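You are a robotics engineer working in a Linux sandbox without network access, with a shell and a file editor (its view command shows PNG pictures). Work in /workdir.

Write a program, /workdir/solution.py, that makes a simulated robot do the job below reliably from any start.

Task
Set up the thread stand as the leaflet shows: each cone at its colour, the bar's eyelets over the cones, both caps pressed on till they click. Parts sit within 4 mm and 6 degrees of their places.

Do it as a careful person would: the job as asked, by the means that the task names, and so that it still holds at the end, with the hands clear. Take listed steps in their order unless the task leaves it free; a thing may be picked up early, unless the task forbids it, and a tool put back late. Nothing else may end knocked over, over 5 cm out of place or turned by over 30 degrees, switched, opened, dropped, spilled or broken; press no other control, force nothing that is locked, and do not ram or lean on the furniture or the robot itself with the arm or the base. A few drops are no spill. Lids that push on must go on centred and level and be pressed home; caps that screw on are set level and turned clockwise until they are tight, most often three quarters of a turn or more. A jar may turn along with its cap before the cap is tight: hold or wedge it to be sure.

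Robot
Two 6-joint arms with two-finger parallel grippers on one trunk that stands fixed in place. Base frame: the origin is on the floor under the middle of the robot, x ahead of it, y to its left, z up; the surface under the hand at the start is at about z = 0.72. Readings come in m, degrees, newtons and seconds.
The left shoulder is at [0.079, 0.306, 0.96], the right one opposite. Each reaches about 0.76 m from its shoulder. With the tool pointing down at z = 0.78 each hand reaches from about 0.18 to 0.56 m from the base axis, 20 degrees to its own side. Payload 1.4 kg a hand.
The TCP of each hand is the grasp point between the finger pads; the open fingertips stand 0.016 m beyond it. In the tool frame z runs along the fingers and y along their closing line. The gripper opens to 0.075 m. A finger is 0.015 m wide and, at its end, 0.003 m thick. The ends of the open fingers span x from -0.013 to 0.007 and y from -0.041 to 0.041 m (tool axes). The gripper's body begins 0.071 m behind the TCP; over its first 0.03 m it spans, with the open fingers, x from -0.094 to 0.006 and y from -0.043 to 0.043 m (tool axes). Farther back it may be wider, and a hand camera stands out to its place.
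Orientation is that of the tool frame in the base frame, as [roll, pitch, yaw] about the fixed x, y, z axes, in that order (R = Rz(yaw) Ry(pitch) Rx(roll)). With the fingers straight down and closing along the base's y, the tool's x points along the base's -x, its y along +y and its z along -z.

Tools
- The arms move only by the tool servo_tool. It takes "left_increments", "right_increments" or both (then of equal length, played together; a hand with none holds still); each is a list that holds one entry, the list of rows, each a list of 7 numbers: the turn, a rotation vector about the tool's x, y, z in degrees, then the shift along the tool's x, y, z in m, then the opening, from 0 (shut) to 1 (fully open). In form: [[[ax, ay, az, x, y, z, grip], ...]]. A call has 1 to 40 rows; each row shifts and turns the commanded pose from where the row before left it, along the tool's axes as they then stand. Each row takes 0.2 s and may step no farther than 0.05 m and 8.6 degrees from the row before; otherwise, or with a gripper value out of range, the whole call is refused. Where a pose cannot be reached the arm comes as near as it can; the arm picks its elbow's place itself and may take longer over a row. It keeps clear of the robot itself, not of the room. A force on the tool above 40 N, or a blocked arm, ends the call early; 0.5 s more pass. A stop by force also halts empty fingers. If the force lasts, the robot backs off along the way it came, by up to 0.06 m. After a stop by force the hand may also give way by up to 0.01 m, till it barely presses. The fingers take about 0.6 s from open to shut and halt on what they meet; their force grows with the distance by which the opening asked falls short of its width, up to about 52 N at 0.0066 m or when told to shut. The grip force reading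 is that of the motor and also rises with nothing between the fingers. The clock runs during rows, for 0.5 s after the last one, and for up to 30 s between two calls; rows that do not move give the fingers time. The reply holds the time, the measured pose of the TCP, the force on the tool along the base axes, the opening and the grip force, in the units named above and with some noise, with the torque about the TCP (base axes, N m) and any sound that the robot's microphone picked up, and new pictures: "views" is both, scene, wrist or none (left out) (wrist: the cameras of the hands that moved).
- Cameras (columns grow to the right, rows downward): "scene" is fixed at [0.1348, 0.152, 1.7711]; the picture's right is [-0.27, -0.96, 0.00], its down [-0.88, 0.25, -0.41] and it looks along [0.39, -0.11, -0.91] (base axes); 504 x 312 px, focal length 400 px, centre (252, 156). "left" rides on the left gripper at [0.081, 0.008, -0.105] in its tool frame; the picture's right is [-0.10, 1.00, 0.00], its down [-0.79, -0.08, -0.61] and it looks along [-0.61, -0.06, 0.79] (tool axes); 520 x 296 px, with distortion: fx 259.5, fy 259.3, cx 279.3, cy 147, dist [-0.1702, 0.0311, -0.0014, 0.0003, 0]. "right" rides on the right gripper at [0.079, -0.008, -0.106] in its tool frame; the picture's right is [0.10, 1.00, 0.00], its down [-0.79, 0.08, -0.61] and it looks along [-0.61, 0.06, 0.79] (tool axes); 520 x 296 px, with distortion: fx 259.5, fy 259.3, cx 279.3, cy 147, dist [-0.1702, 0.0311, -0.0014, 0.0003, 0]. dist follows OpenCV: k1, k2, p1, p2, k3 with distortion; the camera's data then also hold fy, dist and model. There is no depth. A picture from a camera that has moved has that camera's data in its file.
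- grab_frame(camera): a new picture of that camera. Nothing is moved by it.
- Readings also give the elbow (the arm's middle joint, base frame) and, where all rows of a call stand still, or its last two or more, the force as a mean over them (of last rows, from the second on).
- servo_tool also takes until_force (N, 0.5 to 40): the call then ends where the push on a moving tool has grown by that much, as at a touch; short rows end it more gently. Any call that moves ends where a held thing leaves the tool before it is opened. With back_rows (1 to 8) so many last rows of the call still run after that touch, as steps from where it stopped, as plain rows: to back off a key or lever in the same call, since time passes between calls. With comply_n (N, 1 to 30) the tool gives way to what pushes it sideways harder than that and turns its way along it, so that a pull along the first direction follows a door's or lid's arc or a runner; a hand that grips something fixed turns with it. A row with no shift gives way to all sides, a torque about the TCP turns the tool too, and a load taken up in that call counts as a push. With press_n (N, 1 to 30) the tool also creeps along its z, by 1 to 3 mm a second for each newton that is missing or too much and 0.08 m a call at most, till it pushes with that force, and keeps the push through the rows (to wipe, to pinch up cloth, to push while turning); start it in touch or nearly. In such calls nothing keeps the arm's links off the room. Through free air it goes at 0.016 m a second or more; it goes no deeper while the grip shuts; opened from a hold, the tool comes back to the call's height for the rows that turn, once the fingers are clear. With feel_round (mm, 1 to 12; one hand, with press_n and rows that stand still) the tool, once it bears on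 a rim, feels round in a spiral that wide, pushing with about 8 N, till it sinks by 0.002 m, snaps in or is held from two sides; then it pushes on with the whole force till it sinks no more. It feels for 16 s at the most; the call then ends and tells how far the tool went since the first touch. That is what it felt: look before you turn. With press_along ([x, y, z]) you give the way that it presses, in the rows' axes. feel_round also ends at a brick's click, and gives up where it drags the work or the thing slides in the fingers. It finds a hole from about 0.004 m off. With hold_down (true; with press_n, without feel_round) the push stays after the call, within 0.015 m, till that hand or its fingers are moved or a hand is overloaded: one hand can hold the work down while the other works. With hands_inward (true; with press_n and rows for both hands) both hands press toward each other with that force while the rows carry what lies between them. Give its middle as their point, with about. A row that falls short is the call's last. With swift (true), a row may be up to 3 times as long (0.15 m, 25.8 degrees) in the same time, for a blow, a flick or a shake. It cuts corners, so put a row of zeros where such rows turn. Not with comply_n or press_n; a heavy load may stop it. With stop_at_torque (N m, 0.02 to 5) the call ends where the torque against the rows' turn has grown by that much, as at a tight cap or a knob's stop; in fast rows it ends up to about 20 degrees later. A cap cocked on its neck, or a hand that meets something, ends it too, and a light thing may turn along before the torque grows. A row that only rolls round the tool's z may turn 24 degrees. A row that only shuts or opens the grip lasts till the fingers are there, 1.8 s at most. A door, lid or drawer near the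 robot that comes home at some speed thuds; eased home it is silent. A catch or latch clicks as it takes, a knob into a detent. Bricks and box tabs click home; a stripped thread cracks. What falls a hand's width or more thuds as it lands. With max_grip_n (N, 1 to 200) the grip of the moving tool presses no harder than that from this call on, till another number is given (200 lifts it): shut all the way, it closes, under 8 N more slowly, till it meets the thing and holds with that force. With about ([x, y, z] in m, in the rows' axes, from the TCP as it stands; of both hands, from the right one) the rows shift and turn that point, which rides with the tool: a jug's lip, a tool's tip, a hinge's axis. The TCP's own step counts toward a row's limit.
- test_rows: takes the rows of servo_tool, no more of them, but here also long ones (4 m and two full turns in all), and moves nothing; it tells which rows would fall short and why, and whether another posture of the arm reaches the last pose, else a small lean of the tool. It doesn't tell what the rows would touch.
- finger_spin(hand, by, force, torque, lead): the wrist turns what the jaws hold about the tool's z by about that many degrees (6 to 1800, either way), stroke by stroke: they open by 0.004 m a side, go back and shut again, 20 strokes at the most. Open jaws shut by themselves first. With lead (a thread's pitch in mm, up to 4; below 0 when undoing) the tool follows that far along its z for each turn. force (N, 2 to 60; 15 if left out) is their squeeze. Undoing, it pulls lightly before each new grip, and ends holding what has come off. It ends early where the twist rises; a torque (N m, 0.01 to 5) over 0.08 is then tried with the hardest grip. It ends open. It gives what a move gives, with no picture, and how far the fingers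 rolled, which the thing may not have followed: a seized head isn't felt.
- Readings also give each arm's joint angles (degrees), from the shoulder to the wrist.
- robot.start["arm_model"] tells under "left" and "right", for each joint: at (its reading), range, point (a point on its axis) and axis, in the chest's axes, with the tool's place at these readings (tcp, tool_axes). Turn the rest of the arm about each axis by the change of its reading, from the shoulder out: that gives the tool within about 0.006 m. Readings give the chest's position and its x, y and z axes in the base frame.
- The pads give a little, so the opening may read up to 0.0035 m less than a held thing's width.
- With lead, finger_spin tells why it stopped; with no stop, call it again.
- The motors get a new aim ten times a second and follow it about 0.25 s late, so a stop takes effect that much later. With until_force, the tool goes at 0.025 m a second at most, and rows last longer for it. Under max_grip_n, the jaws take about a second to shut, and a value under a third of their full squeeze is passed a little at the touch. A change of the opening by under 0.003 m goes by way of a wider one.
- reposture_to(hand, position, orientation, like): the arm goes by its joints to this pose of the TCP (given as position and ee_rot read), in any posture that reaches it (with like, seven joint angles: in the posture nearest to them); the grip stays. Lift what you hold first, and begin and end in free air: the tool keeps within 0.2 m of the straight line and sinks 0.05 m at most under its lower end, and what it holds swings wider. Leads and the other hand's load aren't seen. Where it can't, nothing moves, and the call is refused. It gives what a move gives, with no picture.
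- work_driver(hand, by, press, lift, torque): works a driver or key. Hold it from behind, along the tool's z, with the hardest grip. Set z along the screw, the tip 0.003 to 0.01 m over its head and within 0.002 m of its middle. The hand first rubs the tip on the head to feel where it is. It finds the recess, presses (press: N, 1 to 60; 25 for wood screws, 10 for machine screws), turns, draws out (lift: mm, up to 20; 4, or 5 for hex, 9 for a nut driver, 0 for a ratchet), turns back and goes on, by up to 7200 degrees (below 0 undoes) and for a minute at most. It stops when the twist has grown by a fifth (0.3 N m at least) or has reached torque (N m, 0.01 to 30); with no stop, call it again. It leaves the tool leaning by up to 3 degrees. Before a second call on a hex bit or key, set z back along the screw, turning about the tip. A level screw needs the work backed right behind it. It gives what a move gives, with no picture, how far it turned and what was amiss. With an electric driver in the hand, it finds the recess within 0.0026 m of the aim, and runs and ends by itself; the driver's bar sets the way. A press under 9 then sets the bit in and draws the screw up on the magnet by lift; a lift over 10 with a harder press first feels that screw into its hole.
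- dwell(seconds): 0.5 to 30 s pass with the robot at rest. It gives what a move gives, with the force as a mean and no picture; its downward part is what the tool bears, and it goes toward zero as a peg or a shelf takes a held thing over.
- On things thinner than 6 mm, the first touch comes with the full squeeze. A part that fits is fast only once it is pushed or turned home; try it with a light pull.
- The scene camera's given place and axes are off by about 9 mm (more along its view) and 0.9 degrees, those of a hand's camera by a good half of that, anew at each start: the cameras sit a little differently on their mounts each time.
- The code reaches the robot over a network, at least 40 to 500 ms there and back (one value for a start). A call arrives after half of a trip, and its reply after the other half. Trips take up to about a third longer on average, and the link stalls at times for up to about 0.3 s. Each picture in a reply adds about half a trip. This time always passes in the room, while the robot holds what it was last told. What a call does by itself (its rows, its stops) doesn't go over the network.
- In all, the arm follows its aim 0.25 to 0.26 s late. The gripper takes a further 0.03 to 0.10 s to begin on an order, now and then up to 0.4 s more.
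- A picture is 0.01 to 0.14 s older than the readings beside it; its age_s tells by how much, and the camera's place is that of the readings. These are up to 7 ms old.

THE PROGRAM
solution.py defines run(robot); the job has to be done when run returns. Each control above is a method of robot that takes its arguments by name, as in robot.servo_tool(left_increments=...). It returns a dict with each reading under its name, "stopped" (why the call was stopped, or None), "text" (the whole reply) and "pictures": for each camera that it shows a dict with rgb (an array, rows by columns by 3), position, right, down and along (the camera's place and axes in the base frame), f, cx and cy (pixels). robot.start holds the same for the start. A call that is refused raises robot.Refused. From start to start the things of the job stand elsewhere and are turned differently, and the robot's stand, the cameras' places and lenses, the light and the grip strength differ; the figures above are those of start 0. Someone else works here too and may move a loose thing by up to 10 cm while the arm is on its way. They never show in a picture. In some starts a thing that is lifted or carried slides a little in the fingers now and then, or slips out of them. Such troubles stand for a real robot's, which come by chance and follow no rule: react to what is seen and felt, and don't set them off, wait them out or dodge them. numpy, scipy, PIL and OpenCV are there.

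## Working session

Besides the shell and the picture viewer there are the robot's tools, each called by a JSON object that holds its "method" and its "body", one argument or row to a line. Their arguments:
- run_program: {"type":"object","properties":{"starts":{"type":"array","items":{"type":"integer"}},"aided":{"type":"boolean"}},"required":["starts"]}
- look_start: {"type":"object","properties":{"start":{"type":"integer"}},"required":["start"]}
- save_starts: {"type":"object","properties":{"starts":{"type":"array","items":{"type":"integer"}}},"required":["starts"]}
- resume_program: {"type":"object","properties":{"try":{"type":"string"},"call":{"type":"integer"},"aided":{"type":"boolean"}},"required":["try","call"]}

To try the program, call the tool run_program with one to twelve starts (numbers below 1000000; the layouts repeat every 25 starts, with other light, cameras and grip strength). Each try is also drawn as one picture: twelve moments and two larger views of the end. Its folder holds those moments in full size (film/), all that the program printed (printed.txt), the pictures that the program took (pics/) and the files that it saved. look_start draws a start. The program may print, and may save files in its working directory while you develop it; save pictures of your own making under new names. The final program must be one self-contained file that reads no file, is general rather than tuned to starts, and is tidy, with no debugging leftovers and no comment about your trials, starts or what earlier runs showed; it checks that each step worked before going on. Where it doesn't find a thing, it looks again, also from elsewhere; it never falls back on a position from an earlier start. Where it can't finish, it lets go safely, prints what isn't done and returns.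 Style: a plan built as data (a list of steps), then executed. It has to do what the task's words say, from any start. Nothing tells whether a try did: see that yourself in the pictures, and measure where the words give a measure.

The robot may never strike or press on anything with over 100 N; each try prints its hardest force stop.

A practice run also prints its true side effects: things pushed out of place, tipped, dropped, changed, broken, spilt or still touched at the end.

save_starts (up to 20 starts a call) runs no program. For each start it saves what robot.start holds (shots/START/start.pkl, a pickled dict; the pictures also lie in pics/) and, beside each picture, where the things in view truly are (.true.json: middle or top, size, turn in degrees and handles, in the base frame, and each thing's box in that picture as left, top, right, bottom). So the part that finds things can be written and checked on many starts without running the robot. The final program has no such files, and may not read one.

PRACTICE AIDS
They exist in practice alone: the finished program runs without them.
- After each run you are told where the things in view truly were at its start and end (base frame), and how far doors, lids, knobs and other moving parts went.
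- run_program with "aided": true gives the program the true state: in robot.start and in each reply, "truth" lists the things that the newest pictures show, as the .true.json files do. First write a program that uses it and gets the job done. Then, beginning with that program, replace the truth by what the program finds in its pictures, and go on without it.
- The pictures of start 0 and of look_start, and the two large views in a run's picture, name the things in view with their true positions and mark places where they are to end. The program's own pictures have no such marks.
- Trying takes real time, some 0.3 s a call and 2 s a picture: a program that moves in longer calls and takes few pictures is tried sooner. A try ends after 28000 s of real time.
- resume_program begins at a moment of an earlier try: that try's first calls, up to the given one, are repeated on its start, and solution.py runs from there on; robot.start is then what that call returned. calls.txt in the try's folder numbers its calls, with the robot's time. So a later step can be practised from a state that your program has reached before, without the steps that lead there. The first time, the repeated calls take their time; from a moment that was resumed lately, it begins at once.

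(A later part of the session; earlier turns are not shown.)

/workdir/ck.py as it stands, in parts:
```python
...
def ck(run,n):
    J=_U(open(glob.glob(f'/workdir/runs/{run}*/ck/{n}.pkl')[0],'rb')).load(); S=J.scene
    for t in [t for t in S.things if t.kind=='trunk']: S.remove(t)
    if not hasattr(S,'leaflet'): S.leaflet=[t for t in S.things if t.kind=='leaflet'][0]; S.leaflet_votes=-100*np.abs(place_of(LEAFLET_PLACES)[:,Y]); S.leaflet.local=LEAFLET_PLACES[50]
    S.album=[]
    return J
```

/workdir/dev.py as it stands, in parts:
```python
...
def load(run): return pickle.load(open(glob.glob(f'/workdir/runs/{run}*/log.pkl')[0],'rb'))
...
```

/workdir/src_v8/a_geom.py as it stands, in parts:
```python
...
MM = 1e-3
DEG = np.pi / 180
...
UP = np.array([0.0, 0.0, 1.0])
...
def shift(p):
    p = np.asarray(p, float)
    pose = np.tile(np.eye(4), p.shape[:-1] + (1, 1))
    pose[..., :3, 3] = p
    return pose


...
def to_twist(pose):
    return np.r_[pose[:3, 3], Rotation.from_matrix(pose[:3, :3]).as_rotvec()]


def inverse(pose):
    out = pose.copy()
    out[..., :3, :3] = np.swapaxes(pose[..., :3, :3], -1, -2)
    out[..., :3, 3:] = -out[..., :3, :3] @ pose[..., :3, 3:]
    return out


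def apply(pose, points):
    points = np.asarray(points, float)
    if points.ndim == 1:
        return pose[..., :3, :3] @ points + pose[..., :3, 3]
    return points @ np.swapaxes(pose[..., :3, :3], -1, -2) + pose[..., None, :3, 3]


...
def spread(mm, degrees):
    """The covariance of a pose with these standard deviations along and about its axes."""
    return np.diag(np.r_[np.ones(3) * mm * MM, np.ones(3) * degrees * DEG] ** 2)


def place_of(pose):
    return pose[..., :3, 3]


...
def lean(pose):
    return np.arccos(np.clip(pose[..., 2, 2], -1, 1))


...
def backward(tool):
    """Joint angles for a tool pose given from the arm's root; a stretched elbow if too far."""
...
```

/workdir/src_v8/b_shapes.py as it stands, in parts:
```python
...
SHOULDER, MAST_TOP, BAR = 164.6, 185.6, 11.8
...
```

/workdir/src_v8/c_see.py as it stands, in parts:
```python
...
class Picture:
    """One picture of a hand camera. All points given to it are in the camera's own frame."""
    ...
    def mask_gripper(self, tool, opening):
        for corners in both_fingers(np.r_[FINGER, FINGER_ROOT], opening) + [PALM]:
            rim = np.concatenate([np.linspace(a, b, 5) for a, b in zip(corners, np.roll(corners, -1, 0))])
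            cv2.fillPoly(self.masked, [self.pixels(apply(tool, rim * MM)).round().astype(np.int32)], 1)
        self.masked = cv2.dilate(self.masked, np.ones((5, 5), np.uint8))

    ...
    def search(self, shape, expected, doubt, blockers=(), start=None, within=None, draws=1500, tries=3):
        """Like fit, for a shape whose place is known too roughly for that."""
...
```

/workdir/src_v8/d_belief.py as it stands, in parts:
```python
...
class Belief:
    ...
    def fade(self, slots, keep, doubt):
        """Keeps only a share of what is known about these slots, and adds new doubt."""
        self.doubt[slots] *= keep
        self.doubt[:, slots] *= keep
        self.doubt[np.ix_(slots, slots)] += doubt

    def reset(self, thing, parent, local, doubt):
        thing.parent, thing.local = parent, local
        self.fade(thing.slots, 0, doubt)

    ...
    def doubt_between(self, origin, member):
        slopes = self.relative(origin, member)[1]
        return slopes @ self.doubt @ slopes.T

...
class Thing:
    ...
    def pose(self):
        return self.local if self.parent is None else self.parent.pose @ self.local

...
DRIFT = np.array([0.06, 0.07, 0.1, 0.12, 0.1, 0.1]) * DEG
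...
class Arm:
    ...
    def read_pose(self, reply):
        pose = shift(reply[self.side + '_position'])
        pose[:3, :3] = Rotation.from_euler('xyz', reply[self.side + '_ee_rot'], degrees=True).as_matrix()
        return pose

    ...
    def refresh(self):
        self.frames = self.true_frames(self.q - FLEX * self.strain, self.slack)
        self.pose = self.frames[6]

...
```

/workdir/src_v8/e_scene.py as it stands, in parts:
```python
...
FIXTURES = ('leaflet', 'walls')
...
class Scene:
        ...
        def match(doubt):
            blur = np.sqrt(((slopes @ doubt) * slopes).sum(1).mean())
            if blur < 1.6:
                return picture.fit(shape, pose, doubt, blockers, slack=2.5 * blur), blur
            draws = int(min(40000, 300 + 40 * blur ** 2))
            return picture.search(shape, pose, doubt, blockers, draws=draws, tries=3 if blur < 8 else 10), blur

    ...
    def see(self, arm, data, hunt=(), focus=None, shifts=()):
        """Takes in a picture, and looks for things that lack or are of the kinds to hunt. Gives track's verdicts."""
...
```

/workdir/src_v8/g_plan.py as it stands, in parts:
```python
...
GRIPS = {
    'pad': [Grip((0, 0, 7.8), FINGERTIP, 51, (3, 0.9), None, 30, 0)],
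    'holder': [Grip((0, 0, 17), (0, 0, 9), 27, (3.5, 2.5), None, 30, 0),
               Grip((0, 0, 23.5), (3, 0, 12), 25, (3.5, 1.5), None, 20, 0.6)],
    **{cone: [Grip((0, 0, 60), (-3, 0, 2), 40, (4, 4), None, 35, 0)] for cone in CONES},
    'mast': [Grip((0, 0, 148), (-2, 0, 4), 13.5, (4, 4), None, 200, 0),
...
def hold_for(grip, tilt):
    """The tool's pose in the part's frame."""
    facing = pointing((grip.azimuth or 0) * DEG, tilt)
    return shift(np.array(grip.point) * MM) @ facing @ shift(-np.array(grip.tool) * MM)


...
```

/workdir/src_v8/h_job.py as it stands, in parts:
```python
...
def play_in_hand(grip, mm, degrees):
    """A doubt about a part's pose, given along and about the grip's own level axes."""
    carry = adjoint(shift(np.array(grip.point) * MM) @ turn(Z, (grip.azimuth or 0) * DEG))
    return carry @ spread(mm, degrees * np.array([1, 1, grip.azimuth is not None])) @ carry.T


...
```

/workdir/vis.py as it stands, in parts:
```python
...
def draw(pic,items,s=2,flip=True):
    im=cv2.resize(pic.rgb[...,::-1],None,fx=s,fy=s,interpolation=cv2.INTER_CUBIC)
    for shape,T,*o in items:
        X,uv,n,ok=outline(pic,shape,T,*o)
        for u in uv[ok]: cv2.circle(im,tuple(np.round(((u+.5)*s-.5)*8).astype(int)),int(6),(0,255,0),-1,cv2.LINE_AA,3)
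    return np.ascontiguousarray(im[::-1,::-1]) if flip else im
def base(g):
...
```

```bash
cd /workdir; cat ck.py dev.py; sed -n 1,334p src/b_shapes.py
```

```text
exec(open("/workdir/dev.py").read())
class _OldGrip:
    def __new__(c, *a): return Grip(*(a[:7] + a[8:] if len(a) == 9 else a))
class _U(pickle.Unpickler):
    def persistent_load(s, i): return None if i == 'robot' else _OldGrip if i == 'class Grip' else globals()[i[6:]]
def ck(run,n):
    J=_U(open(glob.glob(f'/workdir/runs/{run}*/ck/{n}.pkl')[0],'rb')).load(); S=J.scene
    for t in [t for t in S.things if t.kind=='trunk']: S.remove(t)
    if not hasattr(S,'leaflet'): S.leaflet=[t for t in S.things if t.kind=='leaflet'][0]; S.leaflet_votes=-100*np.abs(place_of(LEAFLET_PLACES)[:,Y]); S.leaflet.local=LEAFLET_PLACES[50]
    S.album=[]
    return J
import glob,pickle,json,sys,os,time
for _f in sorted(glob.glob('/workdir/src/[a-y]_*.py')): exec(compile(open(_f).read(),_f,'exec'))
np.set_printoptions(suppress=True,linewidth=170,precision=2)
from lv import sheet
U=np.array([1e3]*3+[1/DEG]*3)
def load(run): return pickle.load(open(glob.glob(f'/workdir/runs/{run}*/log.pkl')[0],'rb'))
def draw(pic,items,s=2,crop=None,text=''):
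    im=cv2.resize(pic.rgb.astype(np.uint8)[...,::-1],None,fx=s,fy=s,interpolation=cv2.INTER_CUBIC)
    for shape,T,*o in items:
        col=o[1] if len(o)>1 else (0,255,0)
        for u in pic.outline(shape,T,o[0] if o else ())[1]: cv2.circle(im,tuple(np.round(((u+.5)*s-.5)*8).astype(int)),6,col,-1,cv2.LINE_AA,3)
    if crop is not None:
        x0,y0,x1,y1=[int(max(0,c*s)) for c in crop]; im=im[y0:y1,x0:x1]
    im=np.ascontiguousarray(im[::-1,::-1]); cv2.putText(im,text,(3,14),0,0.5,(0,255,255),1); return im

# ---------------------------------------------------------------- shapes (built in mm, kept in m)

class Shape:
    """A solid made of boxes and turned bodies, with the edges that a camera sees of it, running anticlockwise."""

    def __init__(self):
        self.points, self.tangents, self.faces, self.sharp = [], [], [], []
        self.boxes, self.frusta, self.flanks = [], [], []
        self.probes = []

    def edge(self, points, tangents, faces=np.zeros((2, 3)), sharp=True):
        """Edge points between two faces; one that isn't sharp shows only on the silhouette."""
        count = len(points)
        self.points += list(np.asarray(points) * MM)
        self.tangents += list(np.broadcast_to(tangents, (count, 3)))
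        self.faces += list(np.broadcast_to(faces, (count, 2, 3)))
        self.sharp += [sharp] * count

    def line(self, a, b, count, **looks):
        a, b = np.array(a, float), np.array(b, float)
        self.edge(a + np.outer((np.arange(count) + 0.5) / count, b - a), (b - a) / norm(b - a), **looks)

    def rectangle(self, x0, x1, y0, y1, z, counts):
        corners = [(x0, y0, z), (x1, y0, z), (x1, y1, z), (x0, y1, z)]
        for i in range(4):
            self.line(corners[i - 1], corners[i], counts[(i + 1) % 2])

    def box(self, low, high):
        self.boxes.append((np.array(low) * MM, np.array(high) * MM))

    def ring(self, middle, radius, count, slopes=((0, 0), (0, 0)), sharp=True):
        angle = (np.arange(count) + 0.5) * 2 * np.pi / count
        out = np.c_[np.cos(angle), np.sin(angle), 0 * angle]
        faces = np.stack([out * dz - UP * dr for dr, dz in slopes], 1)
        self.edge(np.array(middle) + radius * out, np.cross(UP, out), faces, sharp)

    def rod(self, a, b, radius_a, radius_b, count=0):
        """A frustum, with so many points on each of its two flanks."""
        frustum = np.r_[a, b, radius_a, radius_b] * MM
        self.frusta.append(frustum)
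        self.flanks += [np.r_[frustum, (i + 0.5) / count] for i in range(count)]

    def lathe(self, x, y, profile, pitch, sharp=(), bare=()):
        """An upright turned body; its profile runs upward, and its points lie pitch apart."""
        steps = np.diff(np.r_[[(0, profile[0][1])], profile, [(0, profile[-1][1])]], axis=0)
        for i, (radius, z) in enumerate(profile):
            if i not in bare:
                self.ring((x, y, z), radius, max(6, round(2 * np.pi * radius / pitch)), steps[i:i + 2], i in sharp)
        for (r0, z0), (r1, z1) in zip(profile, profile[1:]):
            if z1 > z0:
                self.rod((x, y, z0), (x, y, z1), r0, r1, round((z1 - z0) / pitch))

    def paint(self, colour, points):
        """Points that show this colour from any side."""
        self.probes.append((colour, np.array(points) * MM))

    def done(self):
        self.points, self.tangents = np.reshape(self.points, (-1, 3)), np.reshape(self.tangents, (-1, 3))
        self.faces, self.sharp = np.reshape(self.faces, (-1, 2, 3)), np.array(self.sharp, bool)
        self.frusta, self.flanks = np.reshape(self.frusta, (-1, 8)), np.reshape(self.flanks, (-1, 9))
        self.boxes = np.reshape(self.boxes, (-1, 2, 3))
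        self.skin = np.concatenate([self.points] + [self.grazing(np.array(eye))[0]
                                                    for eye in ((9.0, 0.1, 1), (0.1, 9.0, 1))])
        self.hull = np.r_[np.zeros((1, 3)), self.skin[::max(1, len(self.skin) // 70)]]
        corners = np.r_[self.skin, self.boxes.reshape(-1, 3), self.frusta[:, :6].reshape(-1, 3)]
        self.low, self.high = corners.min(0), corners.max(0)
        self.middle = (self.low + self.high) / 2
        self.size = norm(corners - self.middle, axis=1).max()
        return self

    def grazing(self, eye):
        """Where the sight lines from eye touch the flanks of the turned bodies."""
        a, b, ra, rb, share = np.split(self.flanks, [3, 6, 7, 8], 1)
        length = norm(b - a, axis=1, keepdims=True)
        axis = (b - a) / length
        height = ((eye - a) * axis).sum(1, keepdims=True)
        toward = eye - a - height * axis
        distance = norm(toward, axis=1, keepdims=True) + 1e-9
        cosine = (ra + (rb - ra) * height / length) / distance
        ok = np.tile(np.abs(cosine[:, 0]) < 0.95, 2)
        side = np.sqrt(np.maximum(1 - cosine ** 2, 0)) * np.cross(axis, toward)
        out = np.stack([cosine * toward + side, cosine * toward - side]) / distance
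        along = b - a + (rb - ra) * out
        return (a + ra * out + share * along).reshape(-1, 3)[ok], (along / length * [[[1]], [[-1]]]).reshape(-1, 3)[ok]

    def edges(self, eye):
        """The edge points that are seen from eye, and their tangents."""
        facing = np.einsum('nfk,nk->nf', self.faces, eye - self.points) >= 0
        shown = (facing.sum(1) == 1) | (facing.all(1) & self.sharp)
        points, tangents = self.grazing(eye)
        points, tangents = np.r_[self.points[shown], points], np.r_[self.tangents[shown], tangents]
        free = ~self.hides(eye, points, -0.3 * MM)
        return points[free], tangents[free]

    def cylindrical(self, points):
        """For each frustum: the points' heights along it and offsets from its axis, and its length."""
        a, b = self.frusta[:, None, :3], self.frusta[:, None, 3:6]
        length = norm(b - a, axis=2)
        axis = (b - a) / length[..., None]
        height = ((points - a) * axis).sum(2)
        return height, points - a - height[..., None] * axis, length

    def hides(self, eye, points, margin):
        """Which of the points lie behind the solid, grown by margin."""
        hidden = np.zeros(len(points), bool)
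        sight = eye - points + 1e-12
        for low, high in self.boxes:
            a, b = (low - margin - points) / sight, (high + margin - points) / sight
            hidden |= np.minimum(a, b).max(1, initial=0) < np.maximum(a, b).min(1, initial=1)
        height, offset, length = self.cylindrical(points)
        eye_height, eye_offset, _ = self.cylindrical(eye[None])
        climb, drift = eye_height - height + 1e-12, eye_offset - offset
        a, b = (-margin - height) / climb, (length + margin - height) / climb
        first, last = np.maximum(np.minimum(a, b), 0), np.minimum(np.maximum(a, b), 1)
        taper = (self.frusta[:, 7:8] - self.frusta[:, 6:7]) / length
        radius, growth = self.frusta[:, 6:7] + margin + taper * height, taper * climb
        square = (drift ** 2).sum(2) - growth ** 2
        linear = (offset * drift).sum(2) - radius * growth
        constant = (offset ** 2).sum(2) - radius ** 2
        nearest = np.clip(-linear / np.maximum(square, 1e-12), first, last)
        least = np.min([(square * t + 2 * linear) * t + constant for t in (first, last, nearest)], 0)
        return hidden | ((first < last) & (least < 0)).any(0)

    def distance(self, points):
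        """How far the points lie outside the solid."""
        height, offset, length = self.cylindrical(points)
        radius = self.frusta[:, 6:7] + (self.frusta[:, 7:8] - self.frusta[:, 6:7]) * np.clip(height / length, 0, 1)
        radial, axial = norm(offset, axis=2) - radius, np.abs(height - length / 2) - length / 2
        gaps = [np.stack([radial, axial, radial * 0 - 1], -1)]
        gaps += [np.maximum(low - points, points - high)[None] for low, high in self.boxes]
        gaps = np.concatenate(gaps)
        return (norm(np.maximum(gaps, 0), axis=2) + np.minimum(gaps.max(2), 0)).min(0)


SPINDLES = (112.5, 37.5, -37.5, -112.5)
SOCKETS = (75.0, -75.0)
SOCKET_X, LABEL_X = 55.7, -34.8
PLATE, PAD, SOCKET_TOP, SPINDLE_TOP = 14.0, 8.0, 46.8, 81.6
SHOULDER, MAST_TOP, BAR = 164.6, 185.6, 11.8
THREADS = ('blue', 'brown', 'white', 'red')


def base_shape():
    shape = Shape()
    shape.box((-42.2, -149.7, 0), (71, 149.7, PLATE - 0.6))
    shape.rectangle(-42.2, 71, -149.7, 149.7, PLATE - 0.6, (20, 50))
    for y in SPINDLES:
        shape.rectangle(LABEL_X - 4.4, LABEL_X + 4.4, y - 17.9, y + 17.9, PLATE + 0.1, (3, 10))
        shape.lathe(0, y, [(4, PLATE), (4, 78.3), (1.7, SPINDLE_TOP)], 5, bare=(0, 1))
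    for y in SOCKETS:
        shape.lathe(SOCKET_X, y, [(12.4, PLATE), (12.4, SOCKET_TOP)], 4, sharp=(1,))
        shape.ring((SOCKET_X, y, SOCKET_TOP), 6.85, 14)
    shape.paint('plate', [(x, y, PLATE) for x in (-30, -10, 20) for y in (-140, -75, 0, 75, 140)])
    shape.paint('vivid', [(LABEL_X, y + dy, PLATE) for y in SPINDLES for dy in (-10, 0, 10)])
    return shape.done()


def pad_shape():
    shape = Shape()
    shape.lathe(0, 0, [(25.8, 0.1), (25.8, 7.4)], 2.5)
    shape.ring((0, 0, 7.4), 5.6, 10)
    shape.paint('black', [(17 * np.cos(a), 17 * np.sin(a), 4) for a in np.arange(8) * np.pi / 4])
    return shape.done()


def holder_shape():
    shape = Shape()
    shape.lathe(0, 0, [(13.45, 0), (12.8, 21.6), (9.8, 29.9)], 2, sharp=(2,))
    shape.ring((0, 0, 29.9), 4.3, 12)
    shape.paint('yellow', [(x, y, 12) for x in (-5, 5) for y in (-5, 5)] + [(0, 0, 6), (0, 0, 18)])
    return shape.done()


def cone_shape(colour):
    shape = Shape()
    shape.lathe(0, 0, [(18.3, 0), (25.4, 10.8), (18, 80.6), (14.7, 84.4), (9.6, 84.4), (8.95, 93.8)], 3.5, sharp=(4, 5))
    shape.ring((0, 0, 93.8), 5.8, 14)
    shape.paint(colour, [(x, y, z) for x in (-8, 8) for y in (-8, 8) for z in (16, 36, 56)])
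    return shape.done()


MAST = np.array([(6.85, 0), (6.85, SHOULDER), (3.4, SHOULDER), (3.4, 183), (1.4, MAST_TOP)])
RACK_SEATS = [(0, 36, 4), (0, -36, 4)]


def rack_shape(masts):
    """The wooden block that the masts stand in."""
    shape = Shape()
    shape.box((-30, -65, 0), (30, 65, 36))
    shape.rectangle(-30, 30, -65, 65, 36, (8, 24))
    for a in (-1, 1):
        shape.line((30 * a, -65 * a, 0), (30 * a, 65 * a, 0), 24, faces=[(a, 0, 0), -UP], sharp=False)
        for b in (-1, 1):
            shape.line((30 * a, 65 * b, 0), (30 * a, 65 * b, 36), 7, faces=[(a, 0, 0), (0, b, 0)])
    shape.paint('wood', [(x, y, 22) for x in (-14, 14) for y in (-50, -15, 15, 50)])
    for x, y, z in RACK_SEATS[:masts]:
        shape.lathe(x, y, MAST + (0, z), 4, bare=(2, 3))
    return shape.done()


def mast_shape():
    shape = Shape()
    shape.lathe(0, 0, MAST, 3, bare=(2, 3))
    shape.paint('steel', [(0, 0, z) for z in range(60, 161, 20)])
    return shape.done()


def bar_shape():
    shape = Shape()
    shape.box((-11, -125, 0), (11, 125, 11.6))
    shape.rectangle(-11, 11, -125, 125, 11.6, (5, 40))
    for a in (-1, 1):
        shape.line((11 * a, -125 * a, 0), (11 * a, 125 * a, 0), 30, faces=[(a, 0, 0), -UP], sharp=False)
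    for y in SOCKETS:
        shape.ring((0, y, 11.6), 4.05, 14)
    for y in SPINDLES:
        shape.rod((-12, y, 6.2), (-48, y, 6.2), 1.1, 1.1, 7)
        shape.lathe(-56, y, [(5.9, 5.85), (5.9, 6.55)], 4)
    shape.paint('white', [(0, y, 8) for y in (-118, -95, -50, -25, 0, 25, 50, 95, 118)])
    return shape.done()


def cap_shape():
    shape = Shape()
    shape.lathe(0, 0, [(9.6, 0), (9.7, 11), (8.6, 14.3), (5.5, 16)], 1.6)
    shape.paint('black', [(x, y, 8) for x in (-3, 3) for y in (-3, 3)])
    return shape.done()


def leaflet_shape():
    """The leaning card, and the space under it that no hand gets into."""
    shape = Shape()
    shape.box((0, -211, -8), (305, 211, 0))
    shape.box((0, -150, -260), (305, 150, 0))
    for y in (-210, 210):
        shape.line((15, y, 0), (285, y, 0), 34)
    return shape.done()


def boxes_shape(*boxes):
    shape = Shape()
    for low, high in boxes:
        shape.box(low, high)
    return shape.done()


def resting(shape, pitch):
    """The shape's pose on a level surface, pitched by so many degrees, with its middle over the origin."""
    pose = turn(Y, pitch * DEG) @ shift(-shape.middle[2] * UP)
    return raised(pose, -apply(pose, shape.skin)[:, 2].min())


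CONES = tuple(colour + ' cone' for colour in THREADS)
RACKS = ('rack', 'rack with one mast', 'rack with two masts')
OBLONG = ('bar', *RACKS)
SHAPES = {
    'base': base_shape(), 'pad': pad_shape(), 'holder': holder_shape(), 'mast': mast_shape(),
    'bar': bar_shape(), 'cap': cap_shape(),
    **{cone: cone_shape(colour) for cone, colour in zip(CONES, THREADS)},
    **{rack: rack_shape(masts) for masts, rack in enumerate(RACKS)},
    'leaflet': leaflet_shape(),
    'walls': boxes_shape(((-600, -700, -100), (400, -502, 600)), ((288, -700, -100), (400, 700, 600)),
                         ((-250, 490, -100), (400, 700, 350))),
}
PITCHES = {'holder': (0, 91.7, 180), 'mast': (0, 90), 'cap': (0, 90, 180), **dict.fromkeys(CONES, (0, 96))}
STANCES = {kind: [resting(shape, pitch) for pitch in PITCHES.get(kind, (0,))]
           for kind, shape in SHAPES.items() if len(shape.skin)}
SLANTS = {kind: [resting(SHAPES[kind], pitch) for pitch in pitches]
          for kind, pitches in {'pad': (25, 60), 'holder': (30, 60, 120, 150), 'cap': (45, 135),
                                **dict.fromkeys(CONES, (35, 70, 120))}.items()}
LEAFLET_PLACES = shift([(0.089, y * MM, 0) for y in range(-50, 51)]) @ turn(Y, -60 * DEG)
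TABLE_TOP = np.array([(-0.195, -0.502), (0.288, 0.41)])
PLATE_AREA = np.array([(-0.057, -0.165), (0.092, 0.165)])

# Brightness and hues against the table's: the middle and the half width.
COLOURS = {
    'plate': ((0.05, -0.15, -0.32), (0.3, 0.05, 0.08)),
    'black': ((-1.15, -0.15, -0.32), (0.35, 0.08, 0.12)),
    'yellow': ((-0.4, 0.06, 1.15), (0.5, 0.12, 0.5)),
    'blue': ((-0.5, -0.46, -0.9), (0.45, 0.16, 0.28)),
    'brown': ((-0.85, 0.16, 0.04), (0.4, 0.11, 0.17)),
    'white': ((0.2, -0.11, -0.24), (0.4, 0.05, 0.09)),
    'red': ((-0.7, 0.95, 0.15), (0.45, 0.35, 0.2)),
    'wood': ((-0.08, 0.08, 0.11), (0.42, 0.07, 0.1)),
    'steel': ((0.0, -0.06, -0.17), (0.4, 0.09, 0.18)),
}

# One finger's corners in the tool frame, y counted from its pad.
FINGER = np.array([(-54.9, 2.7, -40.7), (-17.85, 0.15, 0.75), (-4.5, 0.1, 15.7), (6.2, 0, 15.6),
                   (6.75, 2.7, 15.9), (6.9, 7.45, -11.6), (7.15, 23.2, -49.8)])
FINGER_ROOT = np.array([(7.5, 24, -60), (0, 28, -75), (-90, 20, -75), (-90, 4, -70)])
PALM = np.array([(7, -50, -56), (7, 50, -56), (7, 70, -100), (7, -70, -100)])


def both_fingers(corners, opening):
    return [(corners + (0, opening / 2 / MM, 0)) * (1, side, 1) for side in (1, -1)]


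def fingers_shape(opening):
    shape = Shape()
    for corners, way in zip(both_fingers(FINGER, opening), (1, -1)):
        for a, b, count in zip(corners, corners[1:], (10, 8, 4, 2, 10, 14)):
            shape.line(*[a + 0.06 * (b - a), b - 0.06 * (b - a)][::way], count)
    return shape.done()


def beads(path, radius):
    return [(*p, radius) for a, b in zip(path, path[1:]) for p in np.linspace(a, b, int(norm(b - a) / 11) + 2)]


@functools.cache
def hand_balls(opening):
    """Balls (x, y, z, radius) that fill the gripper and its camera, in the tool frame."""
    balls = []
    for corners in both_fingers(np.r_[FINGER, FINGER_ROOT], opening):
        for path in ((2, 1, 0, 10), (3, 4, 5, 6, 7, 8), (2, 5), (1, 6), (3, 1)):
            balls += beads(corners[list(path)], 0)
    balls += beads(np.array([(-93, 42, -72), (5, 42, -72), (5, -42, -72), (-93, -42, -72)]), 1)
    balls += [(x, y, -85, 14) for x in (-80, -56, -32, -8) for y in (-32, 0, 32)]
    balls += [(-44, 0, -125, 38), (-44, 0, -166, 42), (80, 0, -106, 19), (50, 0, -112, 8), (20, 0, -118, 8)]
    return np.unique(np.round(balls, 1), axis=0) * MM


COARSE_HAND = np.array([(0, 0, -10, 42), (-40, 0, -70, 65), (-44, 0, -150, 50), (80, 0, -106, 25)]) * MM


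@functools.cache
def hand_shape(opening):
    """The gripper as it hides things from the other hand's camera."""
    half = opening / 2 / MM
    return boxes_shape(((-18, -half - 8, -12), (7, half + 8, 16)), ((-55, -half - 20, -42), (7, half + 20, -12)),
                       ((-94, -half - 28, -200), (7, half + 28, -42)), ((7, -20, -125), (98, 20, -88)))
```

```bash
cd /workdir; grep -h "seated" runs/02[4-8]*/out.txt runs/019*/out.txt runs/030*/out.txt | wc -l; for d in runs/024* runs/019* runs/030* runs/017*; do awk -v d=$d '/== \(.mast/{m=1} /== \(.(bar|cap|cone|pad|holder)/{m=0} m&&/seated/{print substr(d,6), $0}' $d/out.txt; done
```

```text
510
024_start28 172 seated True [-0.07 -0.2   0.02 -0.04 -0.22  0.  ]
024_start28 185 seated True [-0.01 -0.14 -0.02 -0.01  0.19 -0.  ]
024_start42 163 seated True [-0.04 -0.19 -0.11  0.03 -0.06 -0.  ]
024_start42 176 seated True [ 0.01 -0.31 -0.18 -0.13  0.15  0.  ]
024_start43 163 seated True [ 0.03 -0.2  -0.18  0.02  0.17 -0.  ]
024_start43 177 seated True [ 0.01 -0.24 -0.19 -0.    0.15 -0.  ]
024_start45 169 seated True [-0.06  0.08 -0.21 -0.05 -0.2  -0.  ]
024_start45 186 seated True [-0.   -0.28 -0.09 -0.19  0.12  0.  ]
024_start46 157 seated True [-0.03 -0.03 -0.07  0.01 -0.11  0.  ]
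024_start46 170 seated True [-0.04 -0.05 -0.08 -0.05 -0.08  0.  ]
024_start47 155 seated True [-0.03 -0.11 -0.07 -0.02 -0.08 -0.  ]
024_start47 168 seated True [-0.05 -0.2   0.04 -0.05 -0.07  0.  ]
024_start48 162 seated True [-0.03 -0.19 -0.24 -0.01 -0.06  0.  ]
024_start48 175 seated True [-0.04 -0.03 -0.12 -0.02 -0.07  0.  ]
024_start49 170 seated True [-0.   -0.09  0.01 -0.05  0.01  0.  ]
024_start49 183 seated True [-0.01 -0.17 -0.26 -0.11  0.06 -0.  ]
024_start50 163 seated True [-0.05 -0.06 -0.13 -0.05 -0.18  0.  ]
024_start50 177 seated True [-0.07 -0.02 -0.04 -0.2  -0.21 -0.  ]
024_start59 234 seated True [-0.01 -0.03 -0.19  0.03  0.14 -0.  ]
024_start59 246 seated True [ 0.01  0.07 -0.14 -0.07  0.17 -0.  ]
024_start63 179 seated True [-0.04 -0.13  0.04  0.   -0.09  0.  ]
024_start63 206 seated True [-0.05 -0.05  0.16  0.02 -0.19 -0.  ]
024_start66 175 seated True [-0.03 -0.07 -0.08 -0.04 -0.1  -0.  ]
024_start66 188 seated True [-0.11 -0.07 -0.11 -0.1  -0.33 -0.  ]
019_start29 164 seated True [ 0.09 -0.06  0.09  0.    0.43 -0.  ]
019_start29 177 seated True [-0.08 -0.05  0.01 -0.05 -0.18 -0.  ]
019_start31 171 seated True [ 0.01  0.01 -0.23 -0.    0.1   0.  ]
019_start31 185 seated True [-0.09 -0.23 -0.13 -0.13 -0.16  0.  ]
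019_start35 173 seated True [ 0.02 -0.07  0.16  0.09  0.1  -0.  ]
019_start35 186 seated True [-0.04 -0.13 -0.26 -0.02 -0.    0.  ]
019_start36 163 seated True [-0.01 -0.02 -0.14 -0.03  0.02 -0.  ]
019_start36 173 seated True [ 0.   -0.21 -0.01 -0.13  0.12  0.  ]
019_start37 169 seated True [-0.07 -0.13 -0.35 -0.04 -0.27  0.  ]
019_start37 181 seated True [-0.03 -0.19  0.06 -0.12 -0.01  0.  ]
019_start40 180 seated True [-0.   -0.17 -0.1   0.05  0.06 -0.  ]
019_start40 198 seated True [ 0.02 -0.17 -0.2  -0.04  0.14 -0.  ]
030_start82 159 seated True [-0.03  0.03  0.05  0.   -0.13 -0.  ]
030_start82 173 seated True [-0.05  0.01  0.27 -0.06 -0.1   0.  ]
030_start84 191 seated True [-0.03 -0.06  0.05  0.   -0.08 -0.  ]
030_start84 202 seated True [ 0.02 -0.01  0.23  0.06  0.38 -0.  ]
017_start30 163 seated True [ 0.04 -0.17 -0.17 -0.02  0.21 -0.  ]
017_start30 174 seated True [ 0.02 -0.02 -0.46 -0.03  0.2  -0.  ]
017_start32 179 seated True [-0.04 -0.02  0.11  0.04 -0.15  0.  ]
017_start32 193 seated True [-0.03 -0.13  0.08  0.02 -0.03 -0.  ]
017_start33 159 seated True [ 0.02 -0.14  0.11 -0.04  0.   -0.  ]
017_start33 170 seated True [ 0.   -0.08  0.24 -0.11  0.08  0.  ]
017_start44 153 seated True [ 0.02  0.07  0.01  0.    0.07 -0.  ]
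017_start44 165 seated True [-0.02 -0.23 -0.02 -0.06  0.17  0.  ]
```

```bash
cd /workdir; cat > t60.py <<'E'
exec(open('ck.py').read())
from PIL import Image
import copy
def data_of(run,name):
    d=json.load(open(f'runs/{run}/pics/{name}.json')); d['rgb']=np.array(Image.open(f'runs/{run}/pics/{name}.png').convert('RGB')); return d
log=load('030_start84'); st=log[0][2]
def pose_arm(arm,d,opening):
    M=shift(d['position']); M[:3,:3]=Rotation.from_matrix(np.c_[d['right'],d['down'],d['along']]).as_matrix()
    p=st['pictures'][arm.side]; M0=shift(p['position']); M0[:3,:3]=Rotation.from_matrix(np.c_[p['right'],p['down'],p['along']]).as_matrix()
    T=M@inverse(inverse(arm.read_pose(st))@M0)
    arm.q=backward(inverse(arm.root)@T); arm.slack[:]=0; arm.strain[:]=0; arm.opening=opening
    arm.errors[24:30]=0; arm.belief.fade(arm.slots[24:30],0,np.diag(DRIFT**2)); arm.refresh()
if __name__=='__main__':
    ims=[]
    for name,op in (('225_left',0.0245),('226_left',0.0335),('227_left',0.0335),('240_left',0.0245)):
        J=ck('030_start84',191); S=J.scene; arm=S.arms[1]
        m=[t for t in S.things if t.kind=='mast' and t.parent is S.base][0]
        d=data_of('029_start84',name); pose_arm(arm,d,op)
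        local=m.local.copy(); S.belief.reset(m,S.base,local,spread(np.array([0.5,0.5,2]),np.array([0.7,0.7,0])))
        notes=[]; S.note=lambda t,f,b,sh: notes.append((t.kind,round(f.score,2),f.count,round(b,1),round(sh,2)))
        v=S.see(arm,d,focus=m,shifts=[spread(np.array([1,1,10]),np.array([2,2,0]))])
        print(name,v.get(m),to_twist(inverse(local)@m.local)*U,notes)
        pic=Picture(d); pic.mask_gripper(inverse(arm.camera.local),op)
        ims.append(draw(pic,[(t.shape,inverse(arm.camera.pose)@t.pose) for t in S.things if t.kind not in FIXTURES],s=1.5,text=name))
    cv2.imwrite('v/a.png',np.vstack([np.hstack(ims[:2]),np.hstack(ims[2:])]))
E
python t60.py
```

```text
225_left True [  0.39  -0.11 -16.15   0.17   1.97  -0.  ] [('white cone', np.float64(0.8), 35, np.float64(2.0), 0.32), ('red cone', np.float64(0.83), 59, np.float64(0.5), 0.49), ('mast', np.float64(0.84), 52, np.float64(10.5), -1), ('mast', np.float64(0.84), 52, np.float64(10.5), 0.44)]
226_left True [  0.62  -0.05 -16.95   0.48   2.54  -0.  ] [('base', np.float64(0.76), 19, np.float64(1.5), 0.04), ('white cone', np.float64(0.78), 66, np.float64(0.5), 0.54), ('red cone', np.float64(0.82), 73, np.float64(0.4), 0.62), ('brown cone', np.float64(0.87), 14, np.float64(0.5), 0.12), ('mast', np.float64(0.83), 67, np.float64(9.3), -1), ('mast', np.float64(0.83), 67, np.float64(9.3), 0.56)]
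227_left True [  1.39   0.15 -15.65   0.18   0.34  -0.  ] [('white cone', np.float64(0.83), 74, np.float64(1.9), 0.62), ('red cone', np.float64(0.83), 29, np.float64(1.6), 0.23), ('brown cone', np.float64(0.81), 64, np.float64(0.9), 0.55), ('mast', np.float64(0.79), 87, np.float64(9.8), -1), ('mast', np.float64(0.79), 87, np.float64(9.8), 0.6)]
240_left False [0. 0. 0. 0. 0. 0.] [('base', np.float64(0.84), 46, np.float64(1.3), 0.09), ('white cone', np.float64(0.79), 76, np.float64(0.4), 0.63), ('red cone', np.float64(0.82), 84, np.float64(0.3), 0.71), ('brown cone', np.float64(0.8), 61, np.float64(0.5), 0.49), ('mast', np.float64(0.53), 93, np.float64(9.6), -1), ('mast', np.float64(0.48), 77, np.float64(2.9), 0.55)]
```

View /workdir/v/a.png

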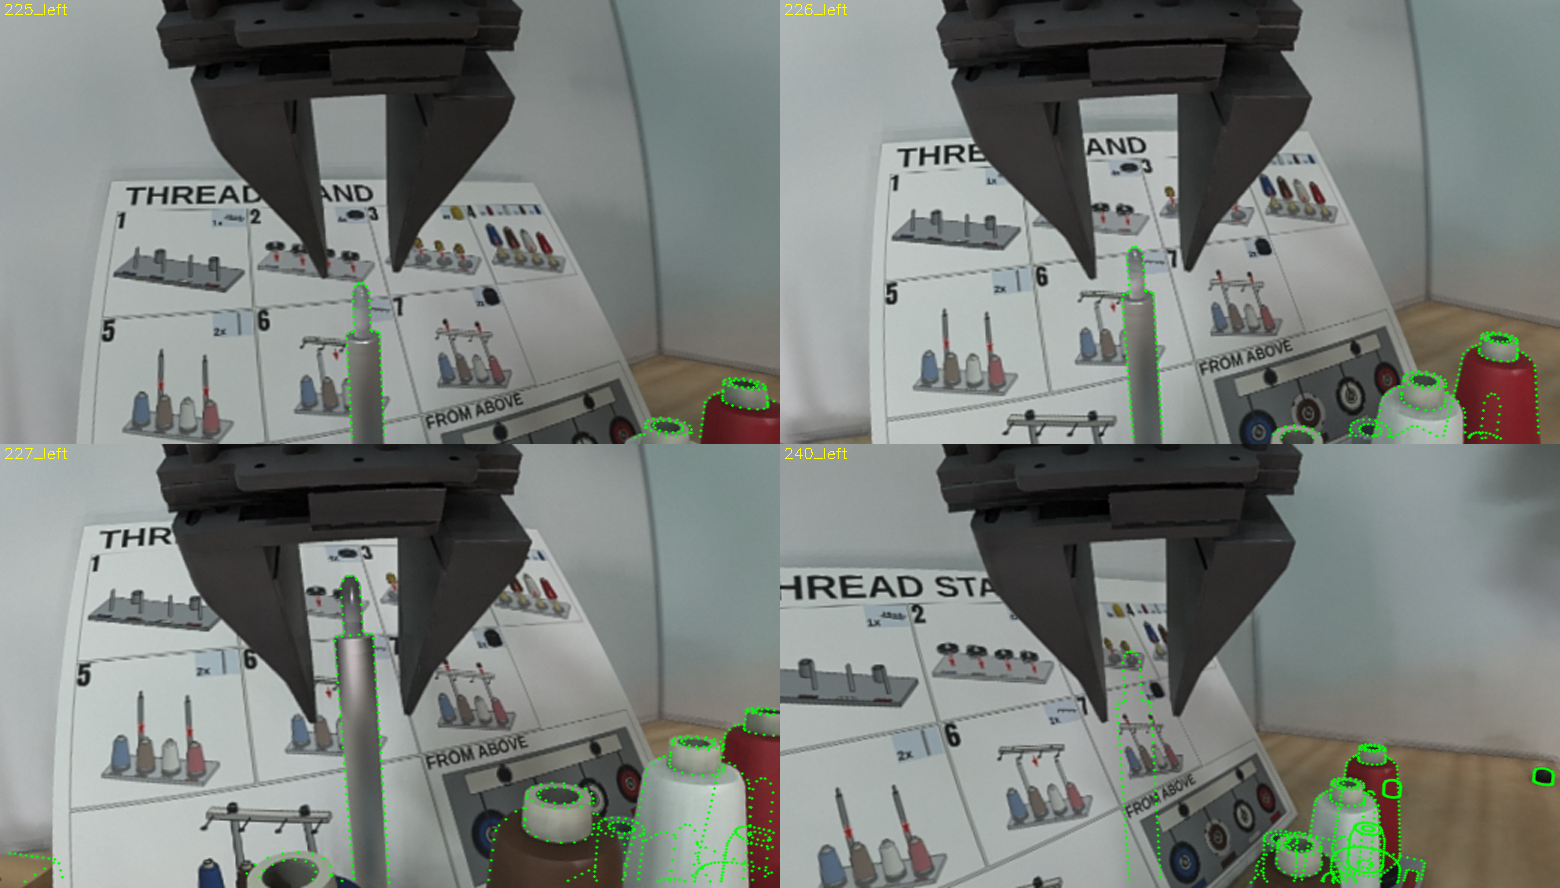

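```bash
cd /workdir; cat > t61.py <<'E'
__name__='x'
exec(open('t60.py').read())
J=ck('030_start84',191); S=J.scene; arm=S.arms[1]
m=[t for t in S.things if t.kind=='mast' and t.parent is S.base][0]
local=shift(place_of(m.local))
for dx in (0,10,20):
  J=ck('030_start84',191); S=J.scene; arm=S.arms[1]
  m=[t for t in S.things if t.kind=='mast' and t.parent is S.base][0]
  S.belief.reset(m,S.base,shift((dx*MM,0,-0.015))@local,spread(np.array([10,10,4]),np.array([4,4,0])))
  for name,op in (('227_left',0.0335),('226_left',0.0335),('225_left',0.0245)):
    d=data_of('029_start84',name); pose_arm(arm,d,op)
    notes=[]; S.note=lambda t,f,b,sh: notes.append((t.kind,round(float(f.score),2),f.count))
    v=S.see(arm,d,focus=m,shifts=[spread(np.array([1,1,1]),np.array([1,1,0]))])
    print(dx,name,v.get(m),to_twist(inverse(local)@m.local)*U,'top',(apply(m.local,MAST_TOP*MM*UP)-apply(local,MAST_TOP*MM*UP))/MM, np.sqrt(np.diag(S.belief.doubt_between(S.base,m)))*U,notes[-1])
# in hand
ims=[]
for name in ('211_left','214_left','221_left','231_left','237_left'):
  for ang in (-12,0,12):
    J=ck('030_start84',191); S=J.scene; arm=S.arms[1]
    m=[t for t in S.things if t.kind=='mast' and t.parent is S.base][0]
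    d=data_of('029_start84',name); op=0.0335 if name[:3]=='211' else 0.0125; pose_arm(arm,d,op)
    g=GRIPS['mast'][0]; g=g._replace(point=(0,0,148 if name<'23' else 128))
    tilt=(55 if name<'23' else 47)*DEG
    loc=inverse(hold_for(g,tilt+ang*DEG))
    S.belief.reset(m,arm,loc,play_in_hand(g,np.array([8,1,8]),np.array([1,10,0])))
    notes=[]; S.note=lambda t,f,b,sh: notes.append((t.kind,round(float(f.score),2),f.count))
    v=S.see(arm,d,focus=m,shifts=[spread(np.array([1,1,1]),np.array([1,1,0]))])
    print(name,ang,v.get(m),'foot',(place_of(m.pose)-place_of(S.base.pose@local))/MM,'lean %.1f'%(lean(m.pose)/DEG),'grip',apply(inverse(m.local),np.array(g.tool)*MM)/MM,np.sqrt(np.diag(S.belief.doubt_between(arm,m)))*U,notes[-1])
    if ang==0:
        pic=Picture(d); pic.mask_gripper(inverse(arm.camera.local),op)
        ims.append(draw(pic,[(t.shape,inverse(arm.camera.pose)@t.pose) for t in S.things if t.kind not in FIXTURES],s=1.5,text=name))
cv2.imwrite('v/a.png',np.vstack([np.hstack(ims[1:3]),np.hstack(ims[3:])]))
E
python t61.py
```

```text
0 227_left True [ 20.77  -6.7  -14.94  -2.04  -6.7   -0.  ] top [ -0.87  -0.11 -16.32] [3.55 1.28 0.37 0.5  1.45 0.  ] ('mast', 0.86, 89)
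0 226_left True [ 22.04  -7.25 -14.76  -2.08  -7.07   0.  ] top [ -0.8   -0.54 -16.29] [2.95 1.05 0.32 0.39 1.13 0.  ] ('white cone', 0.78, 65)
0 225_left True [ 22.81  -7.42 -14.65  -2.18  -7.3    0.  ] top [ -0.78  -0.37 -16.29] [2.7  0.97 0.3  0.36 1.04 0.  ] ('mast', 0.85, 54)
10 227_left True [ 21.85  -7.09 -14.7   -2.22  -7.2   -0.  ] top [ -1.4    0.07 -16.31] [3.46 1.25 0.37 0.5  1.43 0.  ] ('mast', 0.86, 91)
10 226_left True [ 22.8   -7.52 -14.55  -2.21  -7.44   0.01] top [ -1.24  -0.39 -16.25] [2.89 1.03 0.33 0.38 1.11 0.  ] ('white cone', 0.78, 65)
10 225_left True [ 23.5   -7.67 -14.45  -2.31  -7.65   0.  ] top [ -1.21  -0.22 -16.25] [2.65 0.95 0.31 0.35 1.03 0.  ] ('mast', 0.85, 54)
20 227_left True [ 22.74  -7.4  -14.55  -2.34  -7.56  -0.  ] top [ -1.68   0.17 -16.32] [3.46 1.26 0.37 0.5  1.44 0.  ] ('mast', 0.86, 91)
20 226_left True [ 23.49  -7.75 -14.41  -2.3   -7.73   0.01] top [ -1.47  -0.32 -16.25] [2.88 1.03 0.33 0.38 1.11 0.  ] ('white cone', 0.78, 65)
20 225_left True [ 24.14  -7.89 -14.31  -2.4   -7.92   0.  ] top [ -1.43  -0.15 -16.25] [2.64 0.95 0.32 0.36 1.03 0.  ] ('mast', 0.85, 54)
211_left -12 True foot [130.34 209.83 -16.75] lean 3.9 grip [  1.23   0.22 158.42] [5.38 0.61 0.49 0.21 1.71 0.  ] ('mast', 0.73, 79)
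211_left 0 True foot [126.03 209.88  -9.9 ] lean 1.9 grip [ -0.14   0.32 151.38] [4.51 0.58 0.51 0.2  1.32 0.  ] ('mast', 0.79, 83)
211_left 12 True foot [124.34 209.85 -10.03] lean 1.4 grip [  0.3    0.3  151.47] [4.44 0.58 0.52 0.2  1.29 0.  ] ('mast', 0.79, 83)
214_left -12 False foot [39.62  0.02 58.5 ] lean 13.1 grip [ -0.   0. 148.] [27.06  2.94  8.06  1.41 10.05  0.  ] ('mast', 0.7, 103)
214_left 0 True foot [ 1.5  15.   18.99] lean 3.1 grip [  0.14   0.18 183.9 ] [7.78 0.81 0.55 0.27 2.51 0.  ] ('mast', 0.68, 57)
214_left 12 True foot [-33.3   26.24  30.41] lean 18.3 grip [-11.59   0.68 177.54] [5.64 0.82 0.99 0.28 1.56 0.  ] ('mast', 0.74, 58)
221_left -12 True foot [22.92 -5.76  2.29] lean 10.3 grip [  7.34  -0.07 174.78] [6.94 0.7  0.61 0.25 3.06 0.  ] ('mast', 0.84, 62)
221_left 0 True foot [19.51 -4.52  3.2 ] lean 8.3 grip [  4.43   0.09 173.51] [7.3  0.7  0.43 0.25 3.25 0.  ] ('mast', 0.86, 61)
221_left 12 True foot [17.89 -3.95  1.72] lean 6.9 grip [  2.25   0.19 174.84] [8.   0.71 0.54 0.26 3.41 0.  ] ('mast', 0.84, 61)
231_left -12 True foot [ 40.54 -45.04  71.15] lean 30.8 grip [ 13.21  -0.61 139.17] [2.95 0.42 1.21 0.17 1.19 0.  ] ('mast', 0.65, 102)
231_left 0 True foot [ 8.5  -8.21 50.67] lean 7.2 grip [  7.58  -0.22 147.02] [4.96 0.53 0.47 0.2  2.32 0.  ] ('mast', 0.81, 65)
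231_left 12 True foot [ 10.24 -10.01  50.06] lean 6.8 grip [  4.12  -0.1  147.98] [5.16 0.52 0.5  0.2  2.38 0.  ] ('mast', 0.82, 66)
237_left -12 True foot [ 44.07 -47.02  46.84] lean 32.5 grip [ 13.13  -0.68 138.06] [2.68 0.42 1.21 0.17 1.05 0.  ] ('mast', 0.66, 104)
237_left 0 True foot [11.39 -9.24 23.39] lean 7.8 grip [  7.05  -0.21 147.39] [4.8  0.51 0.46 0.2  2.27 0.  ] ('mast', 0.81, 69)
237_left 12 True foot [10.47 -8.   24.2 ] lean 5.0 grip [  1.29   0.05 146.62] [5.07 0.52 0.51 0.2  2.33 0.  ] ('mast', 0.83, 65)
```

View /workdir/v/a.png

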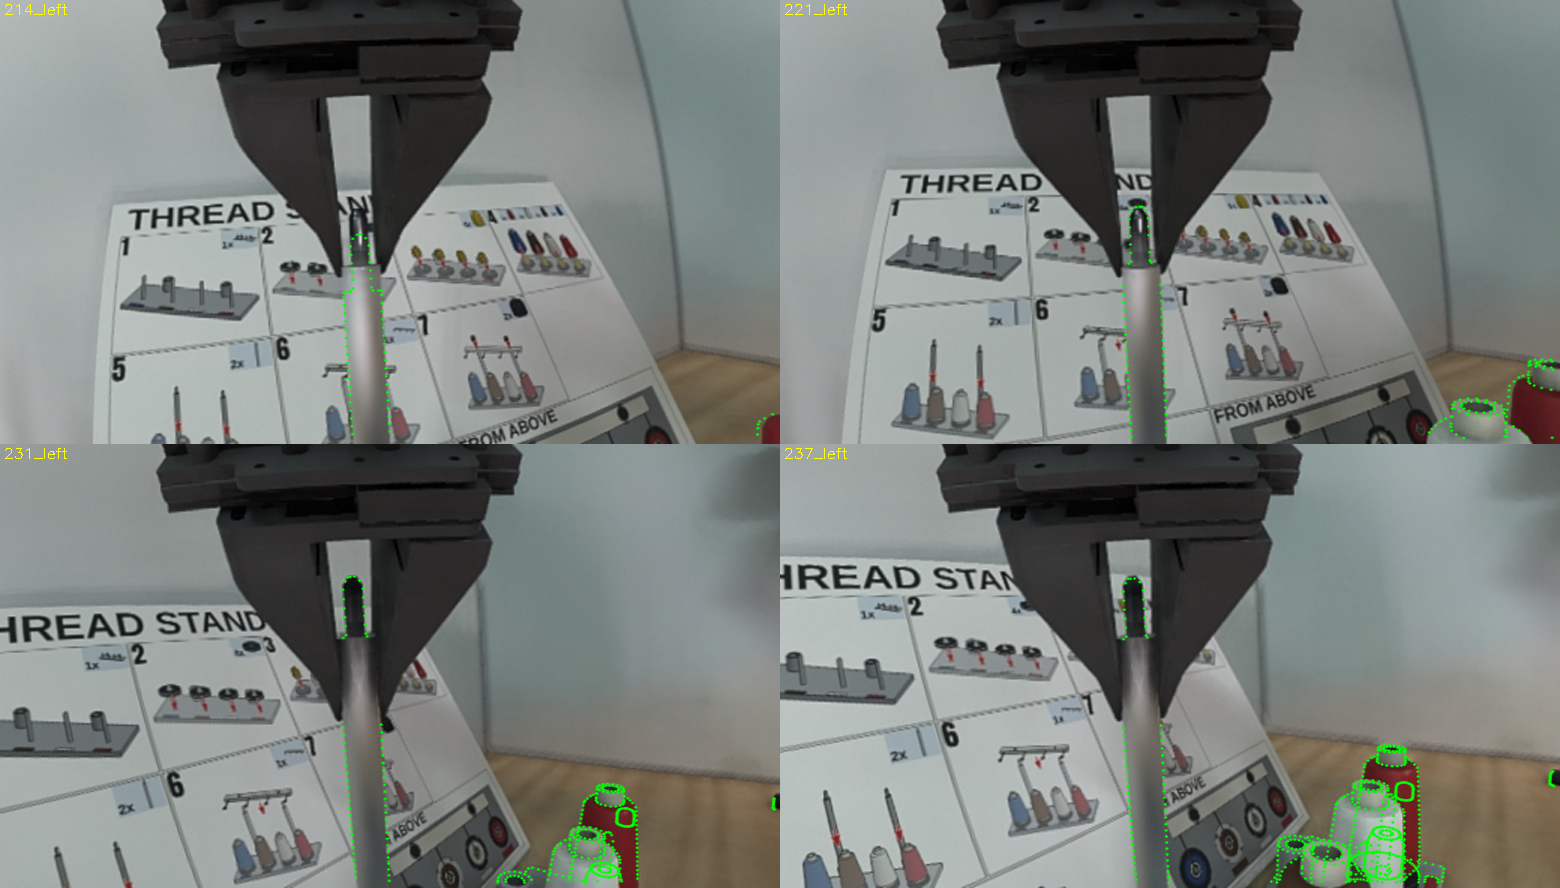

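```bash
cd /workdir
python - <<'E'
import glob,re,collections
cnt=collections.Counter()
for d in sorted(glob.glob('/workdir/runs/0*/out.txt')):
    run=d.split('/')[-2]
    if run[:3] in('018','025') or run[:3]<'011': continue
    part=None; first=False
    for l in open(d):
        m=re.match(r"(\d+) == \('(\w+)', (\d)\)",l)
        if m: part=m[2]; first=True; cnt[part]+=1; grip=re.search(r'(right|left) (\(.*?\))',l); grip=grip[2] if grip else ''
        if ' held ' in l and '[' in l:
            v=[float(x) for x in re.findall(r'-?\d+\.?\d*(?:e-?\d+)?',l.split('[')[1])]
            if max(map(abs,v))>3 or 'False' in l: print(run,part,grip,'first' if first else 'later',l.strip())
            first=False
        if 'left the tool' in l and 'STOPPED' in l or 'slipped' in l: print(run,part,grip,l.strip()[:120])
print(cnt)
E
```

```text
Traceback (most recent call last):
  File "<stdin>", line 12, in <module>
NameError: name 'grip' is not defined
```

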